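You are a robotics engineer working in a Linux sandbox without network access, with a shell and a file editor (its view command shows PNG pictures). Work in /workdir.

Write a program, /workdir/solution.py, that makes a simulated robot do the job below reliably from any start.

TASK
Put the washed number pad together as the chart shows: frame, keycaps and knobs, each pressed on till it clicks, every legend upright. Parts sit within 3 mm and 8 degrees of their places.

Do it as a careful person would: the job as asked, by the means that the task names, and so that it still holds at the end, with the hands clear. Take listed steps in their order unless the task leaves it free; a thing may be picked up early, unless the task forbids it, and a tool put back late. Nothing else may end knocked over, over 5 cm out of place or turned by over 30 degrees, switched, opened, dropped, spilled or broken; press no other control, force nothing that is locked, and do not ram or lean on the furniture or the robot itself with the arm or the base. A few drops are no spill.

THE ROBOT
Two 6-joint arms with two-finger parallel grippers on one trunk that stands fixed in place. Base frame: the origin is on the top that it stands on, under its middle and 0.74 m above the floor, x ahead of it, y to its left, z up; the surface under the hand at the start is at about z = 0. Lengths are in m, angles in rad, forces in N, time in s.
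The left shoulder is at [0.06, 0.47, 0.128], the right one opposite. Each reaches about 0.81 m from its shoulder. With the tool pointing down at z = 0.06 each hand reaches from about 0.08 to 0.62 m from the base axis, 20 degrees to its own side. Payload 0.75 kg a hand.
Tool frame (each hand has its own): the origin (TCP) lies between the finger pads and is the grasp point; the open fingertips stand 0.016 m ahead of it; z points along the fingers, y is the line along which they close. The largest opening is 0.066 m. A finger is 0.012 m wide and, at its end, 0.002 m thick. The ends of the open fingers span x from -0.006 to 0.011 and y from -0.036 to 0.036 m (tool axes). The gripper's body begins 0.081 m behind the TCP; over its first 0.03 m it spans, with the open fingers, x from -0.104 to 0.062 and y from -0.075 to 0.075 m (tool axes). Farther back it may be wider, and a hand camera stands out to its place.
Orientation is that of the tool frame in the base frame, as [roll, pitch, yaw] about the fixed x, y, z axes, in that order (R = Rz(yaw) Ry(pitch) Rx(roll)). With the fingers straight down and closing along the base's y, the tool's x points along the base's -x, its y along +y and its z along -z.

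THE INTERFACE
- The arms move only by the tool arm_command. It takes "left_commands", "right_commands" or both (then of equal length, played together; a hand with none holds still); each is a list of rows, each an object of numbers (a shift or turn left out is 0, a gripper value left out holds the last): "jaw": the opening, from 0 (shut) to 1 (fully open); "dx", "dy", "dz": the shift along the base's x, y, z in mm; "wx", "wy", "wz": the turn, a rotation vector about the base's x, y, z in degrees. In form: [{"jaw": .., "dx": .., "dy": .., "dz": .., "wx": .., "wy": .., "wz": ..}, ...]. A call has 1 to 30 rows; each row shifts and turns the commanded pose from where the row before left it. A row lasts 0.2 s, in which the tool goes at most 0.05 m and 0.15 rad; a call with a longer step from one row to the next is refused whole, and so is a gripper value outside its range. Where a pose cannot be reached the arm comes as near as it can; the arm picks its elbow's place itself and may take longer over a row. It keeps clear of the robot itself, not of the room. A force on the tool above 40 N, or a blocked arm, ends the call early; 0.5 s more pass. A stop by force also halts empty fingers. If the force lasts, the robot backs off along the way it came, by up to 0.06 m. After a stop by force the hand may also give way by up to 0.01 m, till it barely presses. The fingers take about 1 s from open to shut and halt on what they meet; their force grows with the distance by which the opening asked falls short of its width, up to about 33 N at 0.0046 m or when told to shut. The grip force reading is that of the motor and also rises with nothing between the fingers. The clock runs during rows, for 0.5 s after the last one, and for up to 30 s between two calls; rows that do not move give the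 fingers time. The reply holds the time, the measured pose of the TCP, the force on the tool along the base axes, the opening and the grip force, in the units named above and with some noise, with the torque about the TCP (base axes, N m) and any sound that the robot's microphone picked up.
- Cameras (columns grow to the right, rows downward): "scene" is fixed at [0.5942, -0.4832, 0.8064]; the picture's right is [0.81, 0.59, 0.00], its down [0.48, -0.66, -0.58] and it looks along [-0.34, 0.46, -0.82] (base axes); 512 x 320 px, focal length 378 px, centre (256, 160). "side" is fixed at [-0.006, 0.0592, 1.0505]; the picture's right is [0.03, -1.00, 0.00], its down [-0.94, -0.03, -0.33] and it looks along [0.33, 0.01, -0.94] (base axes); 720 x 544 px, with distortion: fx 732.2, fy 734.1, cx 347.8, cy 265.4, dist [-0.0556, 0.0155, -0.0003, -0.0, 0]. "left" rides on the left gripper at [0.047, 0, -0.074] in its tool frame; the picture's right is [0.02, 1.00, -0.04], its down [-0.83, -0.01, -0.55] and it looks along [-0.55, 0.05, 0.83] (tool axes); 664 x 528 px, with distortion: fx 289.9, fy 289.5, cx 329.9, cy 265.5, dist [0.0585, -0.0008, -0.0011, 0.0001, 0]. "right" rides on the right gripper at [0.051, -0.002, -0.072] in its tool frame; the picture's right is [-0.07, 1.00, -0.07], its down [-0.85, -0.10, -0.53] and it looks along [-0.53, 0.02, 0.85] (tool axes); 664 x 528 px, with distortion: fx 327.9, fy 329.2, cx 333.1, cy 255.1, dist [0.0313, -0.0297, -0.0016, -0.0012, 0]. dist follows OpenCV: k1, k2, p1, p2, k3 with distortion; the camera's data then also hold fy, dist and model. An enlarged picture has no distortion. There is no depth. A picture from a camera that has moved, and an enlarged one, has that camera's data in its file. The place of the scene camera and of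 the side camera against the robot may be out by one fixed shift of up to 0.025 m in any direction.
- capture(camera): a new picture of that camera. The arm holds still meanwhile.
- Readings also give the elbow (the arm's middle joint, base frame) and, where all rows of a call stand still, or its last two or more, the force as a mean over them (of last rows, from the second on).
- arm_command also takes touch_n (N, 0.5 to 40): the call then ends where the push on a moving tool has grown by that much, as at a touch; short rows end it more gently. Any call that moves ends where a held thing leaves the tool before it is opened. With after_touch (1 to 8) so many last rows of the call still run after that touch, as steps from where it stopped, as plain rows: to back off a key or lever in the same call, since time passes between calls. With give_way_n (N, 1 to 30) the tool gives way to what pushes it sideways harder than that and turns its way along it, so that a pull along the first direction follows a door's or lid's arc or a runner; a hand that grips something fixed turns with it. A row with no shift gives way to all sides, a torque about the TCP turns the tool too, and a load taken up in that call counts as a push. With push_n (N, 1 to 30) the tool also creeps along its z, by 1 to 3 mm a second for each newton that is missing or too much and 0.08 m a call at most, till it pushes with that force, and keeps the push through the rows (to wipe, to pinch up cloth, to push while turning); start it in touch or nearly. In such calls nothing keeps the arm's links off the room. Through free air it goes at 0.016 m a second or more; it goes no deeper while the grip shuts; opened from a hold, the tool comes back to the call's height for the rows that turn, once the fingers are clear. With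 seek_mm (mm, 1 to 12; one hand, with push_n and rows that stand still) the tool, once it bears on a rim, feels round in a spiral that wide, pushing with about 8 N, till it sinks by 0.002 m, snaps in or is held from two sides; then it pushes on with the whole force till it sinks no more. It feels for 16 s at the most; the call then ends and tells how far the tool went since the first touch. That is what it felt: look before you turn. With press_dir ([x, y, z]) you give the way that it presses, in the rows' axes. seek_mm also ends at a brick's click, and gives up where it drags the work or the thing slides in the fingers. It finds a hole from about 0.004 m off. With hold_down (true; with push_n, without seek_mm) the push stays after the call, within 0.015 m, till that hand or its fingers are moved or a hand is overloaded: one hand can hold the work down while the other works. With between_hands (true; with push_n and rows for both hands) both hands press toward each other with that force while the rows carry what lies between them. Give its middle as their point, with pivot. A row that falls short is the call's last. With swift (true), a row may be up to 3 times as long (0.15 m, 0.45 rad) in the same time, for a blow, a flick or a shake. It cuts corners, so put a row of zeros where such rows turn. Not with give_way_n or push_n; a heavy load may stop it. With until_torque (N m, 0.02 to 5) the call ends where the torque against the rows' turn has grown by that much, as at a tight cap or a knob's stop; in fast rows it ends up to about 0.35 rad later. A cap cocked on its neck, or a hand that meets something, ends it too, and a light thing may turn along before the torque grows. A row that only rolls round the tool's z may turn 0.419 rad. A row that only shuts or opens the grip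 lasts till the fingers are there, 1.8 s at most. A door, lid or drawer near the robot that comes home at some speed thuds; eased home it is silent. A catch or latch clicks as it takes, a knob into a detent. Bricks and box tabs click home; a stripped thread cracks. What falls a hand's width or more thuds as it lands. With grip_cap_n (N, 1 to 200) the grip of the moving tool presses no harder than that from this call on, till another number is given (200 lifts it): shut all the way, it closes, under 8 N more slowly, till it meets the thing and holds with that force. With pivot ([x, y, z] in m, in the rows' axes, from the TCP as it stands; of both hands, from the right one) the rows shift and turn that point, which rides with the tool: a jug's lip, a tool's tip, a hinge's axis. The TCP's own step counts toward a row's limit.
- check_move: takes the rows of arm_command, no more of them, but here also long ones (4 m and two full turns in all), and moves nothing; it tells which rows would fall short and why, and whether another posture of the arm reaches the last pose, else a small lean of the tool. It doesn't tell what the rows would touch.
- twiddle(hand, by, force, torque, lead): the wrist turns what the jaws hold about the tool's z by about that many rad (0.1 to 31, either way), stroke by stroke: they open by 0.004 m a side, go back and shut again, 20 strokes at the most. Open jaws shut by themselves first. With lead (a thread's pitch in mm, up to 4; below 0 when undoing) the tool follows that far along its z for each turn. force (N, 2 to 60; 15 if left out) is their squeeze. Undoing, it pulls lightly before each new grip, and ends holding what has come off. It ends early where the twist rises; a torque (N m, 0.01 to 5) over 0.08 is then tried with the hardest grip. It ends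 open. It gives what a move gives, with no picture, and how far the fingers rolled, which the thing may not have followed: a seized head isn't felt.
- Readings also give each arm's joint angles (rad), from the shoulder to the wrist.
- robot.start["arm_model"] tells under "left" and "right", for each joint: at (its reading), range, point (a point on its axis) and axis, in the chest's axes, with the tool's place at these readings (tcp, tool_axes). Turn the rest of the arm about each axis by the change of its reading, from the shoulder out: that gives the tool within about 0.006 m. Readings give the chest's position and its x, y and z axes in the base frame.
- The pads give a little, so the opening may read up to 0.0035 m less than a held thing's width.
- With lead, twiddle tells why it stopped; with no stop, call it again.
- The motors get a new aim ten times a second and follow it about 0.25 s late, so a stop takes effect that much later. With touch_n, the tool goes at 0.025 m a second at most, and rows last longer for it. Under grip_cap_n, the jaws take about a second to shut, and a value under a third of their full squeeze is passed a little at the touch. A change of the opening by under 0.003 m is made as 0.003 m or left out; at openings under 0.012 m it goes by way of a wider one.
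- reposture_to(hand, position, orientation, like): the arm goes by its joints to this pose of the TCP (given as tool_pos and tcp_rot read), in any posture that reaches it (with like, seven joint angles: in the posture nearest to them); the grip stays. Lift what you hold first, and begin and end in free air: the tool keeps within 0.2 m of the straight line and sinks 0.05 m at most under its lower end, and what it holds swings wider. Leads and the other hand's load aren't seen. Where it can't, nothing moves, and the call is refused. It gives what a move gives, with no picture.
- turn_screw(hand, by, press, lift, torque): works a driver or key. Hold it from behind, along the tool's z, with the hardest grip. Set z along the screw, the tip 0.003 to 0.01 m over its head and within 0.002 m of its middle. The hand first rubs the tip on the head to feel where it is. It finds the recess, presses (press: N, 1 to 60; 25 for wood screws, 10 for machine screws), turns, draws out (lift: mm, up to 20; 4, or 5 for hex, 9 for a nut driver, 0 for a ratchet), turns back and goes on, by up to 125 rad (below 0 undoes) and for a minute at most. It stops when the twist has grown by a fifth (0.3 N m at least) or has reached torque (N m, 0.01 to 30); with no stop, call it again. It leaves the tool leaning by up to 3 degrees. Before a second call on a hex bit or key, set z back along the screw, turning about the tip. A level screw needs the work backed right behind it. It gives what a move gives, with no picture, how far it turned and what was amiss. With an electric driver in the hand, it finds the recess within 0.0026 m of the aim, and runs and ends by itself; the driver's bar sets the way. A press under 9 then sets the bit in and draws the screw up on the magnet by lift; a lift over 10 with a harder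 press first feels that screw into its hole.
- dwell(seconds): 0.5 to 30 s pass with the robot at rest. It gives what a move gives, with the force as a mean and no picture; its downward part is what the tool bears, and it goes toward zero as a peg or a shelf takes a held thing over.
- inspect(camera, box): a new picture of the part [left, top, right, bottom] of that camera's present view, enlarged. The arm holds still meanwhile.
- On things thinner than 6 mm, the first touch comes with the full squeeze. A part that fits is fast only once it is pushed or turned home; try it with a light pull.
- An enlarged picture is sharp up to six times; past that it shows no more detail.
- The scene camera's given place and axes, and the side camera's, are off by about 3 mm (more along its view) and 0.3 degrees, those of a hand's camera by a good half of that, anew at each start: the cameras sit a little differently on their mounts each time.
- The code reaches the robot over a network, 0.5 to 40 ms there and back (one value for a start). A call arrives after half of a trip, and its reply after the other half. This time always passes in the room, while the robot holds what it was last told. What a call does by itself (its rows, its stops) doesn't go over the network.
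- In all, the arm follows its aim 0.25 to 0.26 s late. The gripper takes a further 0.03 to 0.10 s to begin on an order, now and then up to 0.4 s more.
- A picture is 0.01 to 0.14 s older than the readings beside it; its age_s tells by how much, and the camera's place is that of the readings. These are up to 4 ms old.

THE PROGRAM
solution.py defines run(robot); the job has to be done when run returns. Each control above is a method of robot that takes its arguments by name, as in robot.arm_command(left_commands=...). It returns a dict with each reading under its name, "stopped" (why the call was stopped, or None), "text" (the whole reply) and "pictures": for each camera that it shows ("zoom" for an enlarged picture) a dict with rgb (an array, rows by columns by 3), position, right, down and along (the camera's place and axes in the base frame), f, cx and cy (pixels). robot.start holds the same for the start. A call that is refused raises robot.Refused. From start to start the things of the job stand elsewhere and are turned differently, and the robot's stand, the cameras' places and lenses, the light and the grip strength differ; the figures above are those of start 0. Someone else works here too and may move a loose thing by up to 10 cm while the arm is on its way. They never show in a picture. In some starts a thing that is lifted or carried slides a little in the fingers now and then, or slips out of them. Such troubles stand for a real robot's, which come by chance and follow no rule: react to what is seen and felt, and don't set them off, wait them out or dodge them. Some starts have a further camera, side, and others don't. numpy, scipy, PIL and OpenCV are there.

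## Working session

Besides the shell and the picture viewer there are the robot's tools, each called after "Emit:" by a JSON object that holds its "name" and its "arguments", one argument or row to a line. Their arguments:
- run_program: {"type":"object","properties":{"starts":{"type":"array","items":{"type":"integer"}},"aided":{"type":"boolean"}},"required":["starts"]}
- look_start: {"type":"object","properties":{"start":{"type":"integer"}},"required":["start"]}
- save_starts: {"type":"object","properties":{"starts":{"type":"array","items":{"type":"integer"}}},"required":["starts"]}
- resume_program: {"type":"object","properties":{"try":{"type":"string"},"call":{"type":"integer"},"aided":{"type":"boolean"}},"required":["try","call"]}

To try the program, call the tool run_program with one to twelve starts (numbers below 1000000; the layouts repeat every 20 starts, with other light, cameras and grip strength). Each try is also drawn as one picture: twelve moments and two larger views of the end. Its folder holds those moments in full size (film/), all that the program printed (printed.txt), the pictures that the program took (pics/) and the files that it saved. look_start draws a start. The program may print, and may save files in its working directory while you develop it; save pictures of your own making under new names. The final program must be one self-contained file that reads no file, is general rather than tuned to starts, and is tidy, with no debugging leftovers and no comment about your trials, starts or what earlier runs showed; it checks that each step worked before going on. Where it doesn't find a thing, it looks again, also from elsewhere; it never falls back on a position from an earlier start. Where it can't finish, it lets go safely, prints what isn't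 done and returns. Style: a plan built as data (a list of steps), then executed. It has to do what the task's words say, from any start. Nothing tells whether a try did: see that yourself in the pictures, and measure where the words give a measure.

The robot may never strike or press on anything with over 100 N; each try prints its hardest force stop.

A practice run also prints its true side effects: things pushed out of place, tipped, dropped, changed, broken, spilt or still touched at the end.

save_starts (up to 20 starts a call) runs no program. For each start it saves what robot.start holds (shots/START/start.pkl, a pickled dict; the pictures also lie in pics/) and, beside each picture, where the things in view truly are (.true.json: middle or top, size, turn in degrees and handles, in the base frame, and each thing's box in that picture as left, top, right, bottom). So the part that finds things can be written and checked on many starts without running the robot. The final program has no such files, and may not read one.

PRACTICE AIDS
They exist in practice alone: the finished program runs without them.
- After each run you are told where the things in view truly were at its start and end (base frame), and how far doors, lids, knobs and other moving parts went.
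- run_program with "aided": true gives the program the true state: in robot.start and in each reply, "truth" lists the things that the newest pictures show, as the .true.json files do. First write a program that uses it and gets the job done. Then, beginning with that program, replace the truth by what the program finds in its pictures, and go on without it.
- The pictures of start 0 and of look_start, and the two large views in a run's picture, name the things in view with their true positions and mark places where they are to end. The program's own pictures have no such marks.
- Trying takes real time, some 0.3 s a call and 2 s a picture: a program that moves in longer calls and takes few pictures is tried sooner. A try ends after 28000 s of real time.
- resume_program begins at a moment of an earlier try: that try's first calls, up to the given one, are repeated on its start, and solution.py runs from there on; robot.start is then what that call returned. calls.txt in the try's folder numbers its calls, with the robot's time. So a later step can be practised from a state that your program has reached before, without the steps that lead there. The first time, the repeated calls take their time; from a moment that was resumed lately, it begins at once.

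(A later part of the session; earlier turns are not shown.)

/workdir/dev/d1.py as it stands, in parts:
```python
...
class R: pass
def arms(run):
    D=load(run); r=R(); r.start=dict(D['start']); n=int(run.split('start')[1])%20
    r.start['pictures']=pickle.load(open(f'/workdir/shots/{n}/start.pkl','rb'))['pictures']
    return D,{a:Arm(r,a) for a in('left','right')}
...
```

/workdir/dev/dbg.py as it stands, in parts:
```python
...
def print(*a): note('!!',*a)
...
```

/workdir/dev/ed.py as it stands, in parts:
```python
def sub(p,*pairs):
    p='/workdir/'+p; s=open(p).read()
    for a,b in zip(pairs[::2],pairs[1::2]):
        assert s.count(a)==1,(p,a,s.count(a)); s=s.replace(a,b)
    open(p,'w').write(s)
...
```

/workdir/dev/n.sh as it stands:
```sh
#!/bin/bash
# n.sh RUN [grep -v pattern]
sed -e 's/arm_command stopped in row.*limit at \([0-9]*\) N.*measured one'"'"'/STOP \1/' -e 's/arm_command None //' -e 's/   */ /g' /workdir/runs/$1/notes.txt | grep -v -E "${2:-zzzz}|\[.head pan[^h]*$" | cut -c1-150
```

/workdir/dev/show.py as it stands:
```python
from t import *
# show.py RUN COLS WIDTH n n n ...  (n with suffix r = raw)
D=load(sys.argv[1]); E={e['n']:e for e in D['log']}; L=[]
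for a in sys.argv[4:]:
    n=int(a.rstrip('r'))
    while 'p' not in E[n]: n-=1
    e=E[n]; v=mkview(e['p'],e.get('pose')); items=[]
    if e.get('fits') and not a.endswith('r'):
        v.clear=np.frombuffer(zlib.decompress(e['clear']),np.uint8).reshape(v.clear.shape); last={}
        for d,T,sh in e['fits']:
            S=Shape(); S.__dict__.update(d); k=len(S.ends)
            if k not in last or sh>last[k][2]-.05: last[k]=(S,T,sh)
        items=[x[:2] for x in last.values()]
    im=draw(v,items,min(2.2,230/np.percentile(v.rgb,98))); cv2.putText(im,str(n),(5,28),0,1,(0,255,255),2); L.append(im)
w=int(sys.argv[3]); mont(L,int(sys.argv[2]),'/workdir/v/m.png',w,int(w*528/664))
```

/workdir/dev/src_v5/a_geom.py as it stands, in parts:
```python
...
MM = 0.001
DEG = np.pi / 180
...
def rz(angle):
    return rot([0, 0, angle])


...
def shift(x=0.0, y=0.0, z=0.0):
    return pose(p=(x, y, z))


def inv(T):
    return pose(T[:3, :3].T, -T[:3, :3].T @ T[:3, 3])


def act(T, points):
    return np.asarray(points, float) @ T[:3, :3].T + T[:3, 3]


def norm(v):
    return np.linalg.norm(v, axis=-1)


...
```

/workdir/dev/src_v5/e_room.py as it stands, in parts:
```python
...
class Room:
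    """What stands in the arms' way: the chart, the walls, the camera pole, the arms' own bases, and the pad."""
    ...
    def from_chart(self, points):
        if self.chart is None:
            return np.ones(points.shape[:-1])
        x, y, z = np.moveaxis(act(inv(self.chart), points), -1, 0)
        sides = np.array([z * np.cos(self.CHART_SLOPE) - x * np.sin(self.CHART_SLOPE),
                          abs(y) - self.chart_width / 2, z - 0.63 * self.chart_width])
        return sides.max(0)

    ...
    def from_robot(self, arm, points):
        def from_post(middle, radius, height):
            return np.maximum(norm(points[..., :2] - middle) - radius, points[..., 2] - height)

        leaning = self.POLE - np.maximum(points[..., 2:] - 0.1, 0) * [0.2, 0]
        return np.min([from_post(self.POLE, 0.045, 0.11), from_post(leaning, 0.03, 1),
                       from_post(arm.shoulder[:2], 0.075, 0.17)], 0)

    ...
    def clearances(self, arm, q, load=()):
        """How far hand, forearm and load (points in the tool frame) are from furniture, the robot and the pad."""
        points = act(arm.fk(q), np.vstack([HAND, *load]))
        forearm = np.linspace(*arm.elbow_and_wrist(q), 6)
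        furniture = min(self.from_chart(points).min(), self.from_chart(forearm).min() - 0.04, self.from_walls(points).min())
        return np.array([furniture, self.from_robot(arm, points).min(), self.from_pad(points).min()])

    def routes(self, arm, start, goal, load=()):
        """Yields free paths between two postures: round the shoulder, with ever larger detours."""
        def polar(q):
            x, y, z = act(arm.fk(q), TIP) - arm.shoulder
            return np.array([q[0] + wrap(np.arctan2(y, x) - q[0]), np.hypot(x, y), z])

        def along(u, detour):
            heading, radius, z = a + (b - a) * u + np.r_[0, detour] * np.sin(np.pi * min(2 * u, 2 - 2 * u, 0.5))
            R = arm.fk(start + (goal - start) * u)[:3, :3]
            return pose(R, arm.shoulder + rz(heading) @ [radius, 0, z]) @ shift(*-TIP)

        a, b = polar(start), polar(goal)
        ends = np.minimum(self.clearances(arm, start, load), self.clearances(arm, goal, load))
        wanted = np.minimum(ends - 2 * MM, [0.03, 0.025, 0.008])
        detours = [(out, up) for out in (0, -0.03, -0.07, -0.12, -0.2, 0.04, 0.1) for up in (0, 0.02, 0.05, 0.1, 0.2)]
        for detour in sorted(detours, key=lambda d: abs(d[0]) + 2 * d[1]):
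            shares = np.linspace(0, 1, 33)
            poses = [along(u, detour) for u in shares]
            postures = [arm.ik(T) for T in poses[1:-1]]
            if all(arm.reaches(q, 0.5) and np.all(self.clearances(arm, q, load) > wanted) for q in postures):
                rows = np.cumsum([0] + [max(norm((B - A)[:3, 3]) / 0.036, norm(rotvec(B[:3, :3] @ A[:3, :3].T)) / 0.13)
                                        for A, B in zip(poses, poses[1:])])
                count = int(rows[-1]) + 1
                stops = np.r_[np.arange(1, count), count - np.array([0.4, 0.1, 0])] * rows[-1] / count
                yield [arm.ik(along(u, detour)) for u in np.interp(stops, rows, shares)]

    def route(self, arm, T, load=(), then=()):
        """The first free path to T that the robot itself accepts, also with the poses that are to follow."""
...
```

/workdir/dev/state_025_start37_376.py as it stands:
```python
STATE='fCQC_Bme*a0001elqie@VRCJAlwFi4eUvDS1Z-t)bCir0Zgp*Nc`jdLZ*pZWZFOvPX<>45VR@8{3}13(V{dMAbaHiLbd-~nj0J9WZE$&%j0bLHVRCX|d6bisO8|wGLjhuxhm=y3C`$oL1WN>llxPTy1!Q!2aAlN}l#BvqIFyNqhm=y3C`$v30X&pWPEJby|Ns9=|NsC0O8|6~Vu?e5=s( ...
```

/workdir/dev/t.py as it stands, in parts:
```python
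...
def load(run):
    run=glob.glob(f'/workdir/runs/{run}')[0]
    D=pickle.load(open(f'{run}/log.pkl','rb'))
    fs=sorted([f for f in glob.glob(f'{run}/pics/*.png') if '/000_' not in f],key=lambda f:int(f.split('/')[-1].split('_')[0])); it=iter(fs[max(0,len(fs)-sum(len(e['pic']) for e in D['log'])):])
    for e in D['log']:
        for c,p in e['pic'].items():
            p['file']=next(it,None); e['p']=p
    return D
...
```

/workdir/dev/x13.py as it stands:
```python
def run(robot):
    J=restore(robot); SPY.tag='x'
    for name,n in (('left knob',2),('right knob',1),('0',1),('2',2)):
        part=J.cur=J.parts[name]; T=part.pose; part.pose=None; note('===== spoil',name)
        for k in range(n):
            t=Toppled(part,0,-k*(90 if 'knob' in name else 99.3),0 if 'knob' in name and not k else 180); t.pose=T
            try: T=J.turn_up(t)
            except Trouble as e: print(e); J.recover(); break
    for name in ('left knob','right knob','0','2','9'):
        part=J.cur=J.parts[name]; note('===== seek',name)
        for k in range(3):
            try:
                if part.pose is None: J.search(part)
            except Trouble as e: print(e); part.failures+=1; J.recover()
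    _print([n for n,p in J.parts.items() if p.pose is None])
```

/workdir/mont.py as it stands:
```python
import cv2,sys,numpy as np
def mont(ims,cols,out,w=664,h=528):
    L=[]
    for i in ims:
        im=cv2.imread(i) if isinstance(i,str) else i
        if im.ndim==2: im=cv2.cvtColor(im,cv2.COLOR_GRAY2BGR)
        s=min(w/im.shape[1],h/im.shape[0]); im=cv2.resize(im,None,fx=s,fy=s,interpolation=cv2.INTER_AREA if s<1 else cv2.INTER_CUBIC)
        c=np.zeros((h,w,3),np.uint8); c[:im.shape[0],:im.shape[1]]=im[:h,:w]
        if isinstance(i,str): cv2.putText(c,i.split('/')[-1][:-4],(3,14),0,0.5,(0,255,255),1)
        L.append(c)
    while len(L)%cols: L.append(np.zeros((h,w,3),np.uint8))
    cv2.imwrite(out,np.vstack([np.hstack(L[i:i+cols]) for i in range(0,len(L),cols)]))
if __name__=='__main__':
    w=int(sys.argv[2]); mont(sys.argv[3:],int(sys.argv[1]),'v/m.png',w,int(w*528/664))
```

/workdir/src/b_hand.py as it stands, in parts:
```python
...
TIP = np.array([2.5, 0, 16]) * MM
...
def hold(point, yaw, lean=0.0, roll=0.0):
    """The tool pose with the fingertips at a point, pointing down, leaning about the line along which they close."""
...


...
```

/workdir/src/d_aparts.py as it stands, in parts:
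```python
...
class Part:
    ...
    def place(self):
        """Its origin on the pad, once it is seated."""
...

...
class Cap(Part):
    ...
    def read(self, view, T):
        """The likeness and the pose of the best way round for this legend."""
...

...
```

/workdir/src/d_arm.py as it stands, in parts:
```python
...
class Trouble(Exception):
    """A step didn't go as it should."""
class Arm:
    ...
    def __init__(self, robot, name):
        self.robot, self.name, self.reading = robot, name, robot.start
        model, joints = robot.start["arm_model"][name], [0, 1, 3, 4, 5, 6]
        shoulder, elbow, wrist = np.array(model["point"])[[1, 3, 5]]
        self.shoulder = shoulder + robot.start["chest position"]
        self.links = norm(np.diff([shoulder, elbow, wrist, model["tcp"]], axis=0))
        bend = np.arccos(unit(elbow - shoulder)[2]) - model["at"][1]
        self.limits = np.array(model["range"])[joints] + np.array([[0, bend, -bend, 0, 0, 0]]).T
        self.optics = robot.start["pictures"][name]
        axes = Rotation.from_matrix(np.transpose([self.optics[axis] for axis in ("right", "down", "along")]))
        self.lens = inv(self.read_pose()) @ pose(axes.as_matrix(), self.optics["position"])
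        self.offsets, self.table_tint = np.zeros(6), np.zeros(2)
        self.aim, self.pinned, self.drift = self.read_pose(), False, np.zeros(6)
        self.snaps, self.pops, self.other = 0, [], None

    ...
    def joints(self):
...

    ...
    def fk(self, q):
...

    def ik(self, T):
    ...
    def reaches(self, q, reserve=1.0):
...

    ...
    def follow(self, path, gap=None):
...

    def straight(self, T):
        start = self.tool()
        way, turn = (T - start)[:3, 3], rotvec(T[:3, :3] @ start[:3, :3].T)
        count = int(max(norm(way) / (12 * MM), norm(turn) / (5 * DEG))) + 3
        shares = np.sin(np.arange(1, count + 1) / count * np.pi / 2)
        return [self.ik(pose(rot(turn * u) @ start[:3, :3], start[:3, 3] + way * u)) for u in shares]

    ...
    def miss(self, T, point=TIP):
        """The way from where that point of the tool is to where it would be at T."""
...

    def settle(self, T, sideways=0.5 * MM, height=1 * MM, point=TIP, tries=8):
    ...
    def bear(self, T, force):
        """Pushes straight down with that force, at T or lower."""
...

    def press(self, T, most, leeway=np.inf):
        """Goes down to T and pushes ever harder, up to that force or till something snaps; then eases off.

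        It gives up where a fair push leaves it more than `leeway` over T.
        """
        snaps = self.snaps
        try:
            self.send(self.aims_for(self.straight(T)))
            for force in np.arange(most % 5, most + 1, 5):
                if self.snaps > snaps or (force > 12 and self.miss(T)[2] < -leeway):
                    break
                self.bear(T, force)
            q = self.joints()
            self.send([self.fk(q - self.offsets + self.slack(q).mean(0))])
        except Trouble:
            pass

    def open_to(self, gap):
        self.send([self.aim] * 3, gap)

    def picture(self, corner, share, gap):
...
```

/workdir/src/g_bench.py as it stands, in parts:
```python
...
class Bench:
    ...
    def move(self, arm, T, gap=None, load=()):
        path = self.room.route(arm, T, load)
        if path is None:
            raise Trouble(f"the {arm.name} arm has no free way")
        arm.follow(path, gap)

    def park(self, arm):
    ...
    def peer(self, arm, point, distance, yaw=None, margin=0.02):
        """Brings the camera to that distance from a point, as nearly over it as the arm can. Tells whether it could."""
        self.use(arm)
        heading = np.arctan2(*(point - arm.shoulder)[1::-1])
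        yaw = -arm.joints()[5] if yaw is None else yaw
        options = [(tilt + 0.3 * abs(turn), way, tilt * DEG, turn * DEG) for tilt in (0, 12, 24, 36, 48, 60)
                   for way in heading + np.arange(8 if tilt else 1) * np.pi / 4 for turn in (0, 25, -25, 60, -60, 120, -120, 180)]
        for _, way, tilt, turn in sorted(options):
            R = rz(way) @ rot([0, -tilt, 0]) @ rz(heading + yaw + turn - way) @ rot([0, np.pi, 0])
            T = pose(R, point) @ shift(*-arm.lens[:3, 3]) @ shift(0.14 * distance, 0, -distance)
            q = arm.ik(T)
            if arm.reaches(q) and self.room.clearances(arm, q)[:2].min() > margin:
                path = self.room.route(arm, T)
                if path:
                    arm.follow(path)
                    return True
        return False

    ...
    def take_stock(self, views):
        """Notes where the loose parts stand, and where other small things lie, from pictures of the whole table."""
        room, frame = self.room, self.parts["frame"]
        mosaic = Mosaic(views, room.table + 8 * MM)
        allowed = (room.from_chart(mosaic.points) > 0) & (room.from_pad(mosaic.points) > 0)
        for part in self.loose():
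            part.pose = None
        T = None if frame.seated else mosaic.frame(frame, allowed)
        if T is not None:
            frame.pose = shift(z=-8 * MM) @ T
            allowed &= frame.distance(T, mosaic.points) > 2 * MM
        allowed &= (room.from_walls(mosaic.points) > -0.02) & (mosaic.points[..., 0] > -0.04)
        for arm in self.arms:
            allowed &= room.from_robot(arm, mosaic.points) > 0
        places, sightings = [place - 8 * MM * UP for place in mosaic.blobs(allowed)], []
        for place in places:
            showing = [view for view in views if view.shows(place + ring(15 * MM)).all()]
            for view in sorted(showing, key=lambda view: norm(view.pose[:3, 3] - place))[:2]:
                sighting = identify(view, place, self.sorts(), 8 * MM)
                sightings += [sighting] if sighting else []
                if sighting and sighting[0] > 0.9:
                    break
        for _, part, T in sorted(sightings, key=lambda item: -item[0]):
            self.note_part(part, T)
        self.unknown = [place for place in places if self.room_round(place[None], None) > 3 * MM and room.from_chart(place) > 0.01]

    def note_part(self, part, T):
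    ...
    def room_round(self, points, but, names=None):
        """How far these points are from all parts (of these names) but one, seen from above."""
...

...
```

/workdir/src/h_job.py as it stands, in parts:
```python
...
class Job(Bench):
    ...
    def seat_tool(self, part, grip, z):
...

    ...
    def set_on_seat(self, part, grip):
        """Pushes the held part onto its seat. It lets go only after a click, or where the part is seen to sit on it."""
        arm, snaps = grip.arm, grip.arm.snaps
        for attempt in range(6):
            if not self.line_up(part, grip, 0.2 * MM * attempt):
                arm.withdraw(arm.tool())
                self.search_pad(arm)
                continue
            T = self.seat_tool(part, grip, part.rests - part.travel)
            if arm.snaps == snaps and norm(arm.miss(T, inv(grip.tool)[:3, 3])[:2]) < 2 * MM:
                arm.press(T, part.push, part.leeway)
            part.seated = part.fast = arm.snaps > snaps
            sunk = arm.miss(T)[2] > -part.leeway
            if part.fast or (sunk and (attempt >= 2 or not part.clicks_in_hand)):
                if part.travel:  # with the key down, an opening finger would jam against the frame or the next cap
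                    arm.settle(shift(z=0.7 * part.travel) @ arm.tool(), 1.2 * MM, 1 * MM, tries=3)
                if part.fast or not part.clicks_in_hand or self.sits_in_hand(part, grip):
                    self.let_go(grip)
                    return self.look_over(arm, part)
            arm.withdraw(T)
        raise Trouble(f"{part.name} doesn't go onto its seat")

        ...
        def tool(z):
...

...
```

```bash
cd /workdir/dev && bash n.sh 028_start37 'check_move|settle|bear|pressed| see | gap |held' | awk '/seek/{on=1} on||/!!|=====/' | cut -c1-130
```

```text
[1] ===== spoil left knob
[43] ===== spoil right knob
[70] ===== spoil 0
[96] ===== spoil 2
[144] ===== seek left knob
[208] stock missing ['9', '2', '0', 'left knob', 'right knob'] s 0.95 unknown [244.0 -218.0] [242.2 -62.6] [252.0 102.1] [344.0 -2
[211] find 0.05 [-2.4 -0.2 -0.0 0.0 0.0 -14.4] h 16.89
[211] find 0.06 [-1.1 -0.7 -0.0 0.0 0.0 0.0] h 13.38
[216] find 0.45 [-9.5 1.0 0.0 -0.0 0.0 88.6] h 16.89
[216] find 0.15 [-9.9 -0.5 0.0 0.0 0.0 0.0] h 13.38
[221] find 0.09 [-20.4 0.8 0.0 0.0 0.0 -50.9] h 16.89
[221] find 0.17 [-18.4 4.6 -0.0 0.0 0.0 0.0] h 13.38
[224] find 0.22 [-10.9 9.1 0.0 0.0 -0.0 8.9] h 16.89
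[224] find -0.04 [-9.8 11.8 0.0 0.0 0.0 0.0] h 13.38
[227] find 0.51 [-2.3 -1.0 -0.0 0.0 0.0 -2.5] h 16.89
[227] find 0.04 [-1.8 -1.4 0.0 0.0 0.0 0.0] h 13.38
[231] find 0.04 [-15.0 8.9 0.0 0.0 0.0 -85.9] h 16.89
[231] find -0.04 [-19.0 3.5 0.0 0.0 0.0 0.0] h 13.38
[235] find 0.06 [-19.2 -9.0 -0.0 -0.0 -0.0 -22.5] h 16.89
[235] find 0.05 [-12.0 -4.6 0.0 0.0 0.0 0.0] h 13.38
[235] !! the right arm has no free way
[235] !! the right arm has no free way
[235] !! the right arm has no free way
[235] ===== seek right knob
[235] !! the right arm has no free way
[235] !! the right arm has no free way
[235] !! the right arm has no free way
[235] ===== seek 0
[235] !! the right arm has no free way
[235] !! the right arm has no free way
[235] !! the right arm has no free way
[235] ===== seek 2
[235] !! the right arm has no free way
[235] !! the right arm has no free way
[235] !! the right arm has no free way
[235] ===== seek 9
[235] !! the right arm has no free way
[235] !! the right arm has no free way
[235] !! the right arm has no free way
[235] real 289.45 cpu 43.94
```

```bash
cd /workdir/dev && grep -E "stock" ../runs/028_start37/notes.txt | cut -c1-400; grep -E "^\[23[1-5]\]" ../runs/028_start37/notes.txt | head -5 | cut -c1-300; python3 show.py 028_start37 4 420 211 216 221r 224r 227 231r 235r; python3 - <<'EOF'
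from t import *
from d1 import arms
D=load('028_start37'); e=D['log'][-1]; print(e['q']/DEG,act(e['tool'],TIP))
exec(open('state_025_start37_376.py').read()); S=pickle.loads(base64.b85decode(STATE)); R=Room(); vars(R).update(S['room'])
_,A=arms('025_start37'); arm=A['right']; vars(arm).update(S['arms'][1]); q=e['q']+arm.offsets
print(R.clearances(arm,q),arm.limits/DEG, arm.ik(hold([0.28, arm.shoulder[1] * 0.92, 0.22], 0))/DEG)
EOF
```

```text
[208] stock missing ['9', '2', '0', 'left knob', 'right knob'] s 0.95 unknown [244.0 -218.0] [242.2 -62.6] [252.0 102.1] [344.0 -280.9] [365.7 -282.6] [428.9 -21.1] [532.3 458.6] [554.4 440.7] [561.1 383.0] [578.2 348.4] [-33.5 6.3] [-27.3 -39.7] [-32.0 -15.4] [-18.2 -475.2] [11.0 369.9] [-2.7 608.2] [22.5 602.6] [60.6 368.5] [114.1 592.9] [112.4 611.2] [135.5 592.5] [223.4 616.4] [244.8 583.5] [3
[231]     find 0.04 [-15.0 8.9 0.0 0.0 0.0 -85.9] h 16.89
[231]     find -0.04 [-19.0 3.5 0.0 0.0 0.0 0.0] h 13.38
[235]     find 0.06 [-19.2 -9.0 -0.0 -0.0 -0.0 -22.5] h 16.89
[235]     find 0.05 [-12.0 -4.6 0.0 0.0 0.0 0.0] h 13.38
[235] !! the right arm has no free way
[119.875  48.496  59.593 -35.713  86.834  58.3  ] [-0.07   0.     0.064]
[0.346 0.026 0.335] [[-175.     175.   ]
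 [ -92.766   81.234]
 [  -9.234  166.766]
 [-175.     175.   ]
 [-105.     126.   ]
 [-175.     175.   ]] [  9.594 -14.052 101.949  -0.     92.103   9.594]
```

View /workdir/v/m.png

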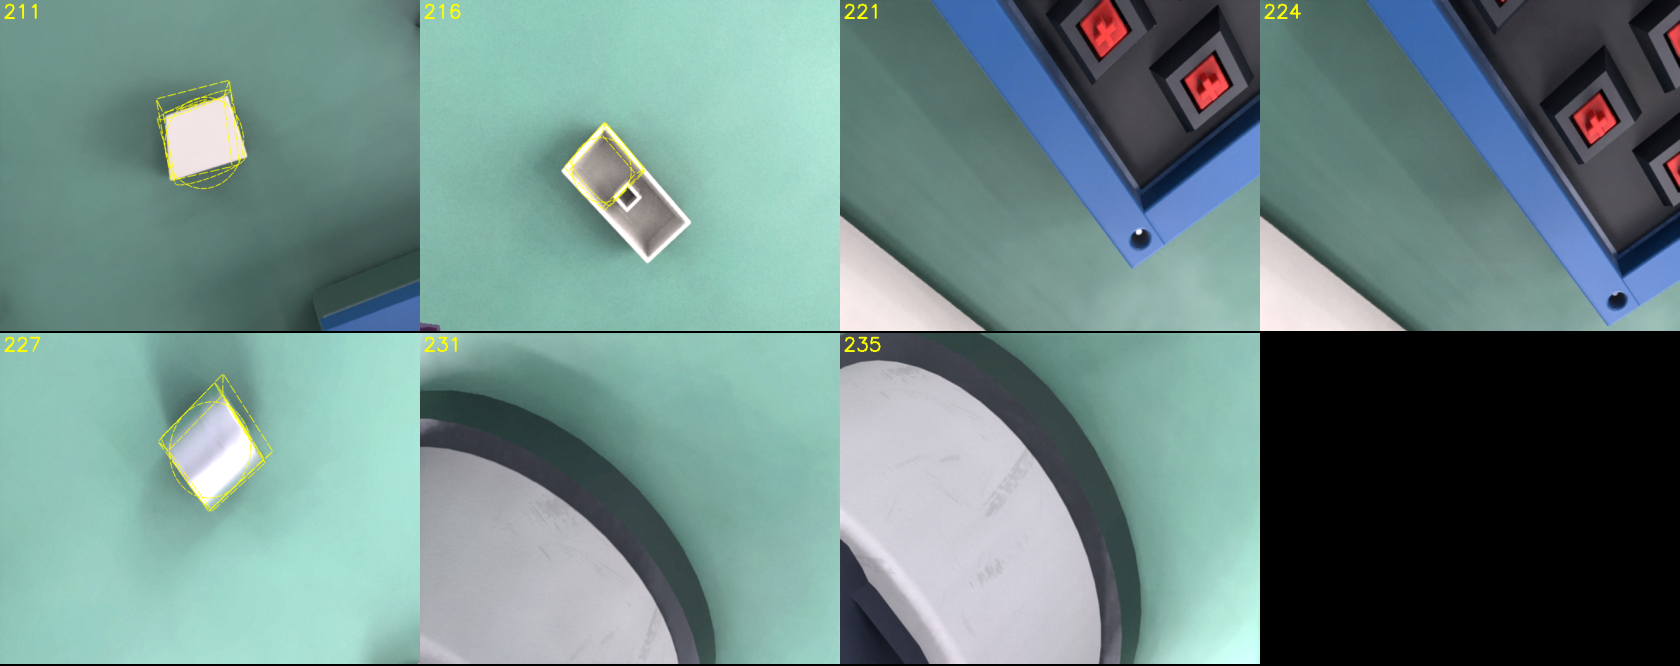

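```bash
cd /workdir/dev && r(){ cat ../runs/$1/notes.txt | awk -F'[][]' -v a=$2 -v b=$3 '$2>=a && $2<=b' | cut -c1-${4:-200}; }; r 025_start34 1250 1273 | grep -v -E "settle| see |gap"; r 025_start34 1305 1328 | grep -v -E "settle| see |gap"; echo; r 025_start20 524 533 330
```

```text
[1253]    pad True [-0.2 -0.5 -0.3 -0.0 -0.1 -0.0] share 0.90
[1254]   on_seat True [0.2 -0.1 5.6 -0.1 0.0 0.0]
[1254] ===== + t 189.98
[1258] choose right at [29.3 -97.7 -9.1] pt [0.0 0.0 5.9] lean 18 cost 1.96 3.21 None
[1269]    held [-0.4 -0.1 5.7] roll 4.98
[1273] !! the right arm has no free way
[1324]    held [0.2 -0.2 3.8] roll -5.18
[1328] !! the left arm has no free way

[524]    arm_command None ['heard: snap']
[524]     bear 14 [-0.0 0.3 -0.1] F [-20.8 0.2 10.4]
[525]     pressed [0.2 0.1 3.2] F [-25.3 0.7 -9.2] drift [0.0 -0.3 0.9 -0.0 -0.6 -0.1]
[526]     settle [0.0 0.0 2.8] -> [-1.0 -0.3 -0.3] [-0.2 -0.1 0.1] 1
[527]    see True [-0.0 -0.2 -0.4 -0.8 1.6 -0.2] share 1.00
[527]    held [-0.2 -0.4 3.7] roll 1.57
[528]     gap 19.00 19.50
[532]    arm_command None ['left hand out of reach, approached as far as the arm can: row 2 (row 2: the arm is stretched; short by 0.006 m and 0.0 rad)']
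[532] !! the left arm stopped: out of reach
```

```bash
cd /workdir/dev && PYTHONPATH=. python3 - <<'EOF'
from ed import *
sub('src/e_room.py','''            heading, radius, z = a + (b - a) * u + np.r_[0, detour] * np.sin(np.pi * min(2 * u, 2 - 2 * u, 0.5))
''','''            heading, radius, z = a + (b - a) * u
            out, up, ahead = np.array(detour) * np.sin(np.pi * min(2 * u, 2 - 2 * u, 0.5))
''','rz(heading) @ [radius, 0, z])','rz(heading) @ [radius + out, 0, z] + [ahead, 0, up])',
'''        detours = [(out, up) for out in (0, -0.03, -0.07, -0.12, -0.2, 0.04, 0.1) for up in (0, 0.02, 0.05, 0.1, 0.2)]
        for detour in sorted(detours, key=lambda d: abs(d[0]) + 2 * d[1]):
            shares = np.linspace(0, 1, 33)
            poses = [along(u, detour) for u in shares]
            postures = [arm.ik(T) for T in poses[1:-1]]
            if all(arm.reaches(q, 0.5) and np.all(self.clearances(arm, q, load) > wanted) for q in postures):
''','''        detours = itertools.product((0, -0.03, -0.07, -0.12, -0.2, 0.04, 0.1), (0, 0.02, 0.05, 0.1, 0.2), (0, 0.1, 0.2))
        shares = np.linspace(0, 1, 33)
        for detour in sorted(detours, key=lambda detour: np.abs(detour) @ [1, 2, 1.5]):
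            postures = (arm.ik(along(u, detour)) for u in shares[1:-1])
            if all(arm.reaches(q, 0.5) and np.all(self.clearances(arm, q, load) > wanted) for q in postures):
                poses = [along(u, detour) for u in shares]
''')
sub('src/g_bench.py','''        path = self.room.route(arm, T, load)
        if path is None:
            raise Trouble(f"the {arm.name} arm has no free way")
        arm.follow(path, gap)
''','''        """Goes to T. If there is no free way from here, it first goes back the way it came."""
        path = self.room.route(arm, T, load)
        if path is None and arm.way_back:
            arm.follow(arm.straight(arm.fk(arm.way_back[0])) + arm.way_back)
            path, arm.way_back = self.room.route(arm, T, load), []
        if path is None:
            raise Trouble(f"the {arm.name} arm has no free way")
        arm.travel(path, gap)
''','''                    arm.follow(path)
''','''                    arm.travel(path)
''',
'if arm.reaches(q) and self.room.clearances(arm, q)[:2].min() > margin:','if arm.reaches(q) and self.room.clearances(arm, q)[:2].min() > margin and T[0, 3] > -0.02:',
'''        self.unknown = [place for place in places if self.room_round(place[None], None) > 3 * MM and room.from_chart(place) > 0.01]
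''','''        self.unknown = [place for place in places if self.room_round(place[None], None) > 3 * MM and place[0] > -0.01
                        and min(room.from_chart(place), *(room.from_robot(arm, place) for arm in self.arms)) > 0.01]
''')
sub('src/d_arm.py','self.snaps, self.pops, self.other = 0, [], None','self.snaps, self.pops, self.way_back, self.other = 0, [], [], None',
'''    def straight(self, T):''','''    def travel(self, path, gap=None):
        self.way_back = []
        way_back = [*path[::-1], self.joints()]
        self.follow(path, gap)
        self.way_back = way_back

    def straight(self, T):''',
'''        It gives up where a fair push leaves it more than `leeway` over T.
        """
        snaps = self.snaps
''','''        It gives up where a fair push leaves it more than `leeway` over T. Returns the lowest height that it got to.
        """
        snaps, lowest = self.snaps, self.tool()[2, 3]
''','''                self.bear(T, force)
''','''                self.bear(T, force)
                lowest = self.tool()[2, 3]
''','''            pass

    def open_to''','''            pass
        return min(lowest, self.tool()[2, 3])

    def open_to''')
sub('src/h_job.py','''            T = self.seat_tool(part, grip, part.rests - part.travel)
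            if arm.snaps == snaps and norm(arm.miss(T, inv(grip.tool)[:3, 3])[:2]) < 2 * MM:
                arm.press(T, part.push, part.leeway)
''','''            T, lowest = self.seat_tool(part, grip, part.rests - part.travel), arm.tool()[2, 3]
            if arm.snaps == snaps and norm(arm.miss(T, inv(grip.tool)[:3, 3])[:2]) < 2 * MM:
                lowest = arm.press(T, part.push, part.leeway)
''','sunk = arm.miss(T)[2] > -part.leeway','sunk = lowest < T[2, 3] + part.leeway',
'''                    arm.settle(shift(z=0.7 * part.travel) @ arm.tool(), 1.2 * MM, 1 * MM, tries=3)''',
'''                    rise = lowest + 0.8 * part.travel - arm.tool()[2, 3]
                    arm.settle(shift(z=rise) @ arm.tool(), 1.2 * MM, 1 * MM, tries=3)''')
EOF
cd ..; sed -i "s/(('left knob',2),('right knob',1),('0',1),('2',2))/(('left knob',2),('right knob',1),('0',1),('2',2))/; s/('left knob','right knob','0','2','9')/('0','2','9','left knob','right knob')/" dev/x13.py;  bash mk.sh dev/state_025_start37_376.py dev/resume.py dev/x13.py
```

```text
(no output)
```

Emit:
{"name": "resume_program", "arguments": {
  "try": "025_start37",
  "call": 376
}}

```text
start 37: the program ran to its end; ended at 1386 s after 889 calls; force stops 0; side effects: none; picture: runs/029_start37/film.png
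truly, at the start (base frame, m): number pad middle [0.355, -0.02, 0.01], turned 83.0 degrees; top frame middle [0.257, 0.216, -0.005], turned -180.0 degrees; num lock keycap middle [0.371, 0.293, -0.003], turned 110.0 degrees; divide keycap middle [0.23, -0.33, -0.003], turned -45.0 degrees; times keycap middle [0.331, -0.12, -0.003], turned 97.0 degrees; minus keycap middle [0.245, -0.009, -0.003], turned 128.0 degrees; seven keycap middle [0.142, -0.024, -0.003], turned -127.0 degrees; eight keycap middle [0.257, -0.424, -0.003], turned 53.0 degrees; nine keycap middle [0.086, -0.07, -0.003], turned -42.0 degrees; plus keycap middle [0.358, -0.169, -0.003], turned -15.0 degrees; four keycap middle [0.176, 0.003, -0.003], turned 30.0 degrees; five keycap middle [0.141, -0.3, -0.003], turned -126.0 degrees; six keycap middle [0.386, 0.186, -0.003], turned -166.0 degrees; one keycap middle [0.142, 0.212, -0.003], turned -41.0 degrees; two keycap middle [0.365, -0.33, -0.003], turned -16.0 degrees; three keycap middle [0.392, 0.366, -0.003], turned 66.0 degrees
truly, at the end (base frame, m): number pad middle [0.354, -0.022, 0.01], turned 83.0 degrees; top frame middle [0.354, -0.022, 0.016], turned 83.0 degrees; num lock keycap middle [0.326, -0.046, 0.024], turned -97.0 degrees; divide keycap middle [0.328, -0.028, 0.024], turned -96.0 degrees; times keycap middle [0.331, -0.01, 0.024], turned -97.0 degrees; minus keycap middle [0.245, -0.009, -0.003], turned 128.0 degrees; seven keycap middle [0.344, -0.048, 0.024], turned -96.0 degrees; eight keycap middle [0.346, -0.03, 0.024], turned -97.0 degrees; nine keycap middle [0.219, 0.038, -0.003], turned -151.0 degrees; plus keycap middle [0.358, -0.169, -0.003], turned -15.0 degrees; four keycap middle [0.176, 0.003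, -0.003], turned 30.0 degrees; five keycap middle [0.141, -0.3, -0.003], turned -126.0 degrees; six keycap middle [0.386, 0.186, -0.003], turned -166.0 degrees; one keycap middle [0.142, 0.212, -0.003], turned -41.0 degrees; two keycap middle [0.138, 0.057, -0.003], turned -32.0 degrees; three keycap middle [0.392, 0.366, -0.003], turned 66.0 degrees
[]
```

```bash
cd /workdir/dev && bash n.sh 029_start37 'check_move|settle|bear|pressed| see | gap |held' | awk '/seek/{on=1} on||/!!|=====/' | sed -E 's/\[([-0-9.]+ [-0-9.]+) [-0-9.]+ [-0-9.]+ [-0-9.]+ ([-0-9.]+)\]/\1 \2/' | cut -c1-110
```

```text
[1] ===== spoil left knob
[48] ===== spoil right knob
[68] ===== spoil 0
[94] ===== spoil 2
[138] ===== seek 0
[202] stock missing ['9', '2', '0', 'left knob', 'right knob'] s 0.95 unknown [243.2 -220.2] [242.2 -62.6] [25
[205] find 0.40 -2.4 0.9 165.5 h 34.76
[205] find 0.38 -4.0 -9.3 165.7 h 16.93
[205] find 0.03 -5.9 -8.4 -14.6 h 11.38
[210] find 0.27 4.7 -0.3 90.1 h 34.76
[210] find 0.49 -0.6 -3.6 90.0 h 16.93
[210] find 0.74 -0.4 -0.4 90.0 h 11.38
[210] examine 11.38 False
[210] take left -0.57 1.40
[213] find 0.62 -1.9 0.4 -0.1 h 11.38
[220] find 0.55 0.1 0.1 -0.2 h 11.38
[234] find 0.32 -0.2 -0.5 0.7 h 11.38
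[237] find 0.44 -2.6 9.1 -179.6 h 34.76
[237] find 0.73 -0.5 -0.6 -179.6 h 16.93
[237] find 0.31 -2.9 -0.6 0.4 h 11.38
[237] examine 16.93 False
[237] take left -0.57 1.40
[241] find 0.62 -1.8 0.6 -0.1 h 16.93
[246] find 0.91 -0.5 -0.6 0.3 h 16.93
[259] find 0.27 -1.1 0.1 -0.9 h 16.93
[262] find 0.48 -0.4 -4.4 178.8 h 34.76
[262] find 0.69 1.6 1.2 179.0 h 16.93
[262] find 0.73 -1.9 -0.0 -1.1 h 11.38
[262] examine 11.38 False
[265] take right -0.57 1.51
[268] find 0.72 1.2 -1.4 -0.2 h 11.38
[274] find 0.79 -2.0 -0.2 -0.1 h 11.38
[287] find 0.11 -3.3 -0.9 3.0 h 11.38
[290] find 0.29 -1.7 8.8 -0.2 h 34.76
[290] find 0.58 -2.2 -1.2 -0.1 h 16.93
[290] find 0.15 -3.0 -1.1 -0.2 h 11.38
[290] examine 16.93 False
[293] take left -0.57 1.40
[296] find 0.66 0.7 -1.1 -0.1 h 16.93
[301] find 0.65 0.7 0.2 -0.4 h 16.93
[323] find 0.10 -2.1 3.0 0.9 h 16.93
[330] examine None True
[330] ===== seek 2
[395] stock missing ['9', '2', 'left knob', 'right knob'] s 0.95 unknown [243.4 -220.2] [242.3 -62.5] [339.1 -
[398] find 0.75 -1.5 -0.3 165.7 h 16.93
[398] find 0.04 -4.4 0.2 75.8 h 11.38
[398] examine 16.93 False
[398] take left -0.57 1.40
[403] find 0.70 -0.8 -0.3 0.4 h 16.93
[407] find 0.55 0.4 0.0 -1.7 h 16.93
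[421] find 0.09 -0.8 0.6 20.5 h 16.93
[424] examine None False
[489] stock missing ['2', 'left knob', 'right knob'] s 0.95 unknown [243.4 -220.9] [339.7 -283.0] [366.0 -281.
[495] find 0.29 -6.0 1.0 174.0 h 16.93
[495] find 0.27 -20.4 -2.5 84.0 h 11.38
[500] find 0.30 -9.0 10.5 -6.3 h 16.93
[500] find 0.04 -13.0 7.8 -59.7 h 11.38
[503] find 0.08 -3.0 -0.5 -88.2 h 16.93
[503] find 0.04 -2.4 -1.7 -11.1 h 11.38
[509] find 0.28 -3.6 -0.7 179.6 h 16.93
[509] find 0.66 -1.5 -1.2 -0.4 h 11.38
[509] examine 11.38 False
[509] take right -0.57 1.40
[512] find 0.56 -0.7 -0.2 -0.4 h 11.38
[516] find 0.46 -0.4 0.3 -0.4 h 11.38
[529] find 0.15 -6.2 0.1 1.7 h 11.38
[532] find 0.31 2.5 -0.8 -179.2 h 16.93
[532] find 0.11 -0.7 -1.1 7.0 h 11.38
[532] examine 16.93 False
[532] take right -0.57 1.40
[536] find 0.44 -0.1 -1.2 -0.2 h 16.93
[542] find 0.19 -0.3 -1.2 2.3 h 16.93
[555] find 0.13 -2.5 -0.6 -14.1 h 16.93
[558] find 0.29 -1.1 -0.4 -174.6 h 16.93
[558] find 0.58 1.4 -0.8 89.1 h 11.38
[558] examine 11.38 False
[558] take right -0.00 0.00
[561] find 0.57 1.1 -0.3 0.6 h 11.38
[567] find 0.53 0.2 -0.1 0.5 h 11.38
[580] find 0.59 -1.5 0.2 -0.4 h 11.38
[583] find 0.43 0.7 1.0 -0.8 h 16.93
[583] find 0.67 -1.5 0.6 89.6 h 11.38
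[583] examine 11.38 False
[583] take left 0.00 0.00
[588] find 0.54 0.4 0.2 0.1 h 11.38
[593] find 0.54 -0.0 -0.6 0.2 h 11.38
[615] find 0.59 0.7 -0.8 -0.1 h 11.38
[619] find 0.46 -0.2 -0.9 179.7 h 16.93
[619] find 0.69 0.5 -0.7 -0.2 h 11.38
[619] examine 11.38 False
[619] take left -0.57 1.40
[623] find 0.46 0.2 -0.8 0.8 h 11.38
[638] find 0.59 0.0 0.1 1.8 h 11.38
[662] find 0.14 -0.9 -0.8 -0.1 h 11.38
[666] find 0.74 -1.3 -1.4 -0.2 h 16.93
[666] find 0.08 -2.0 -1.8 8.8 h 11.38
[666] examine 16.93 False
[667] take left -0.57 4.57
[671] find 0.71 0.3 0.0 0.3 h 16.93
[684] find 0.54 0.4 -0.3 -1.8 h 16.93
[708] find 0.03 1.7 -0.6 -7.7 h 16.93
[712] examine None True
[712] ===== seek 9
[712] ===== seek left knob
[712] ===== seek right knob
[775] stock missing ['left knob', 'right knob'] s 0.95 unknown [242.8 -219.8] [339.4 -282.0] [428.7 -20.1] [54
[778] find 0.29 -11.9 5.0 -6.3 h 16.89
[778] find -0.02 -13.0 5.1 0.0 h 13.38
[781] find 0.70 -1.8 -1.1 -1.7 h 16.89
[781] find 0.08 -1.6 -3.0 0.0 h 13.38
[781] examine 16.89 False
[781] take right -0.57 1.40
[784] find 0.31 -0.5 -3.6 0.7 h 16.89
[789] find 0.60 -0.0 -0.2 0.2 h 16.89
[802] find 0.18 -4.7 0.7 3.4 h 16.89
[805] examine None False
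[872] stock missing ['left knob', 'right knob'] s 0.95 unknown [242.3 -260.8] [340.0 -283.0] [429.1 -19.7] [50
[878] find 0.35 -20.1 -2.5 85.1 h 16.89
[878] find 0.16 -18.0 -4.8 0.0 h 13.38
[883] find 0.09 -10.6 7.8 2.4 h 16.89
[883] find -0.13 -9.6 10.6 0.0 h 13.38
[889] examine None True
[889] real 1002.86 cpu 134.21
```

```bash
cd /workdir && ls && wc -l src/*.py && cat mk.sh && ls runs | tail -8 && ls dev
```

```text
__pycache__
dev
mk.sh
mont.py
pics
runs
shots
solution.py
src
start0
v
   88 src/a_geom.py
   42 src/b_hand.py
  234 src/c_view.py
  296 src/d_aparts.py
  291 src/d_arm.py
   82 src/e_room.py
  116 src/f_survey.py
  248 src/g_bench.py
  439 src/h_job.py
   20 src/i_run.py
 1856 total
#!/bin/bash
# mk.sh extra files...
cd /workdir; cat src/[a-y]*_*.py "$@" dev/dbg.py > solution.py; python3 -m py_compile solution.py
025_start34
025_start35
025_start36
025_start37
026_start37
027_start37
028_start37
029_start37
a.txt
a1.py
a2.py
a3.py
a4.py
an.py
b.txt
b1.py
b10.py
b11.py
b12.py
b2.py
b3.py
b4.py
b5.py
b6.py
b7.py
b8.py
b9.py
base0.py
c1.py
c2.py
c3.py
c4.py
c5.py
c6.py
c7.py
c8.py
caps.pkl
caps2.pkl
d1.py
d2.py
d3.py
d4.py
d5.py
d6.py
dbg.py
e1.py
e2.py
e3.py
e4.py
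ed.py
f1.py
f2.py
f3.py
f4.py
flats.pkl
g1.py
g2.py
g3.py
h1.py
h10.py
h11.py
h12.py
h13.py
h2.py
h3.py
h4.py
h5.py
h6.py
h7.py
h8.py
h9.py
hc1.pkl
hc2.pkl
hc3.pkl
hc4.pkl
k1.py
legends.txt
n.sh
p.sh
resume.py
s1.py
s2.py
s3.py
s4.py
s5.py
s6.py
s7.py
show.py
shows.py
snap.py
src_v1
src_v2
src_v3
src_v4
src_v5
state_018_start27_179.py
state_018_start32_539.py
state_023_start20_335.py
state_025_start37_376.py
t.py
x1.py
x10.py
x11.py
x12.py
x13.py
x2.py
x3.py
x4.py
x5.py
x6.py
x7.py
x8.py
x9.py
x_common.py
```

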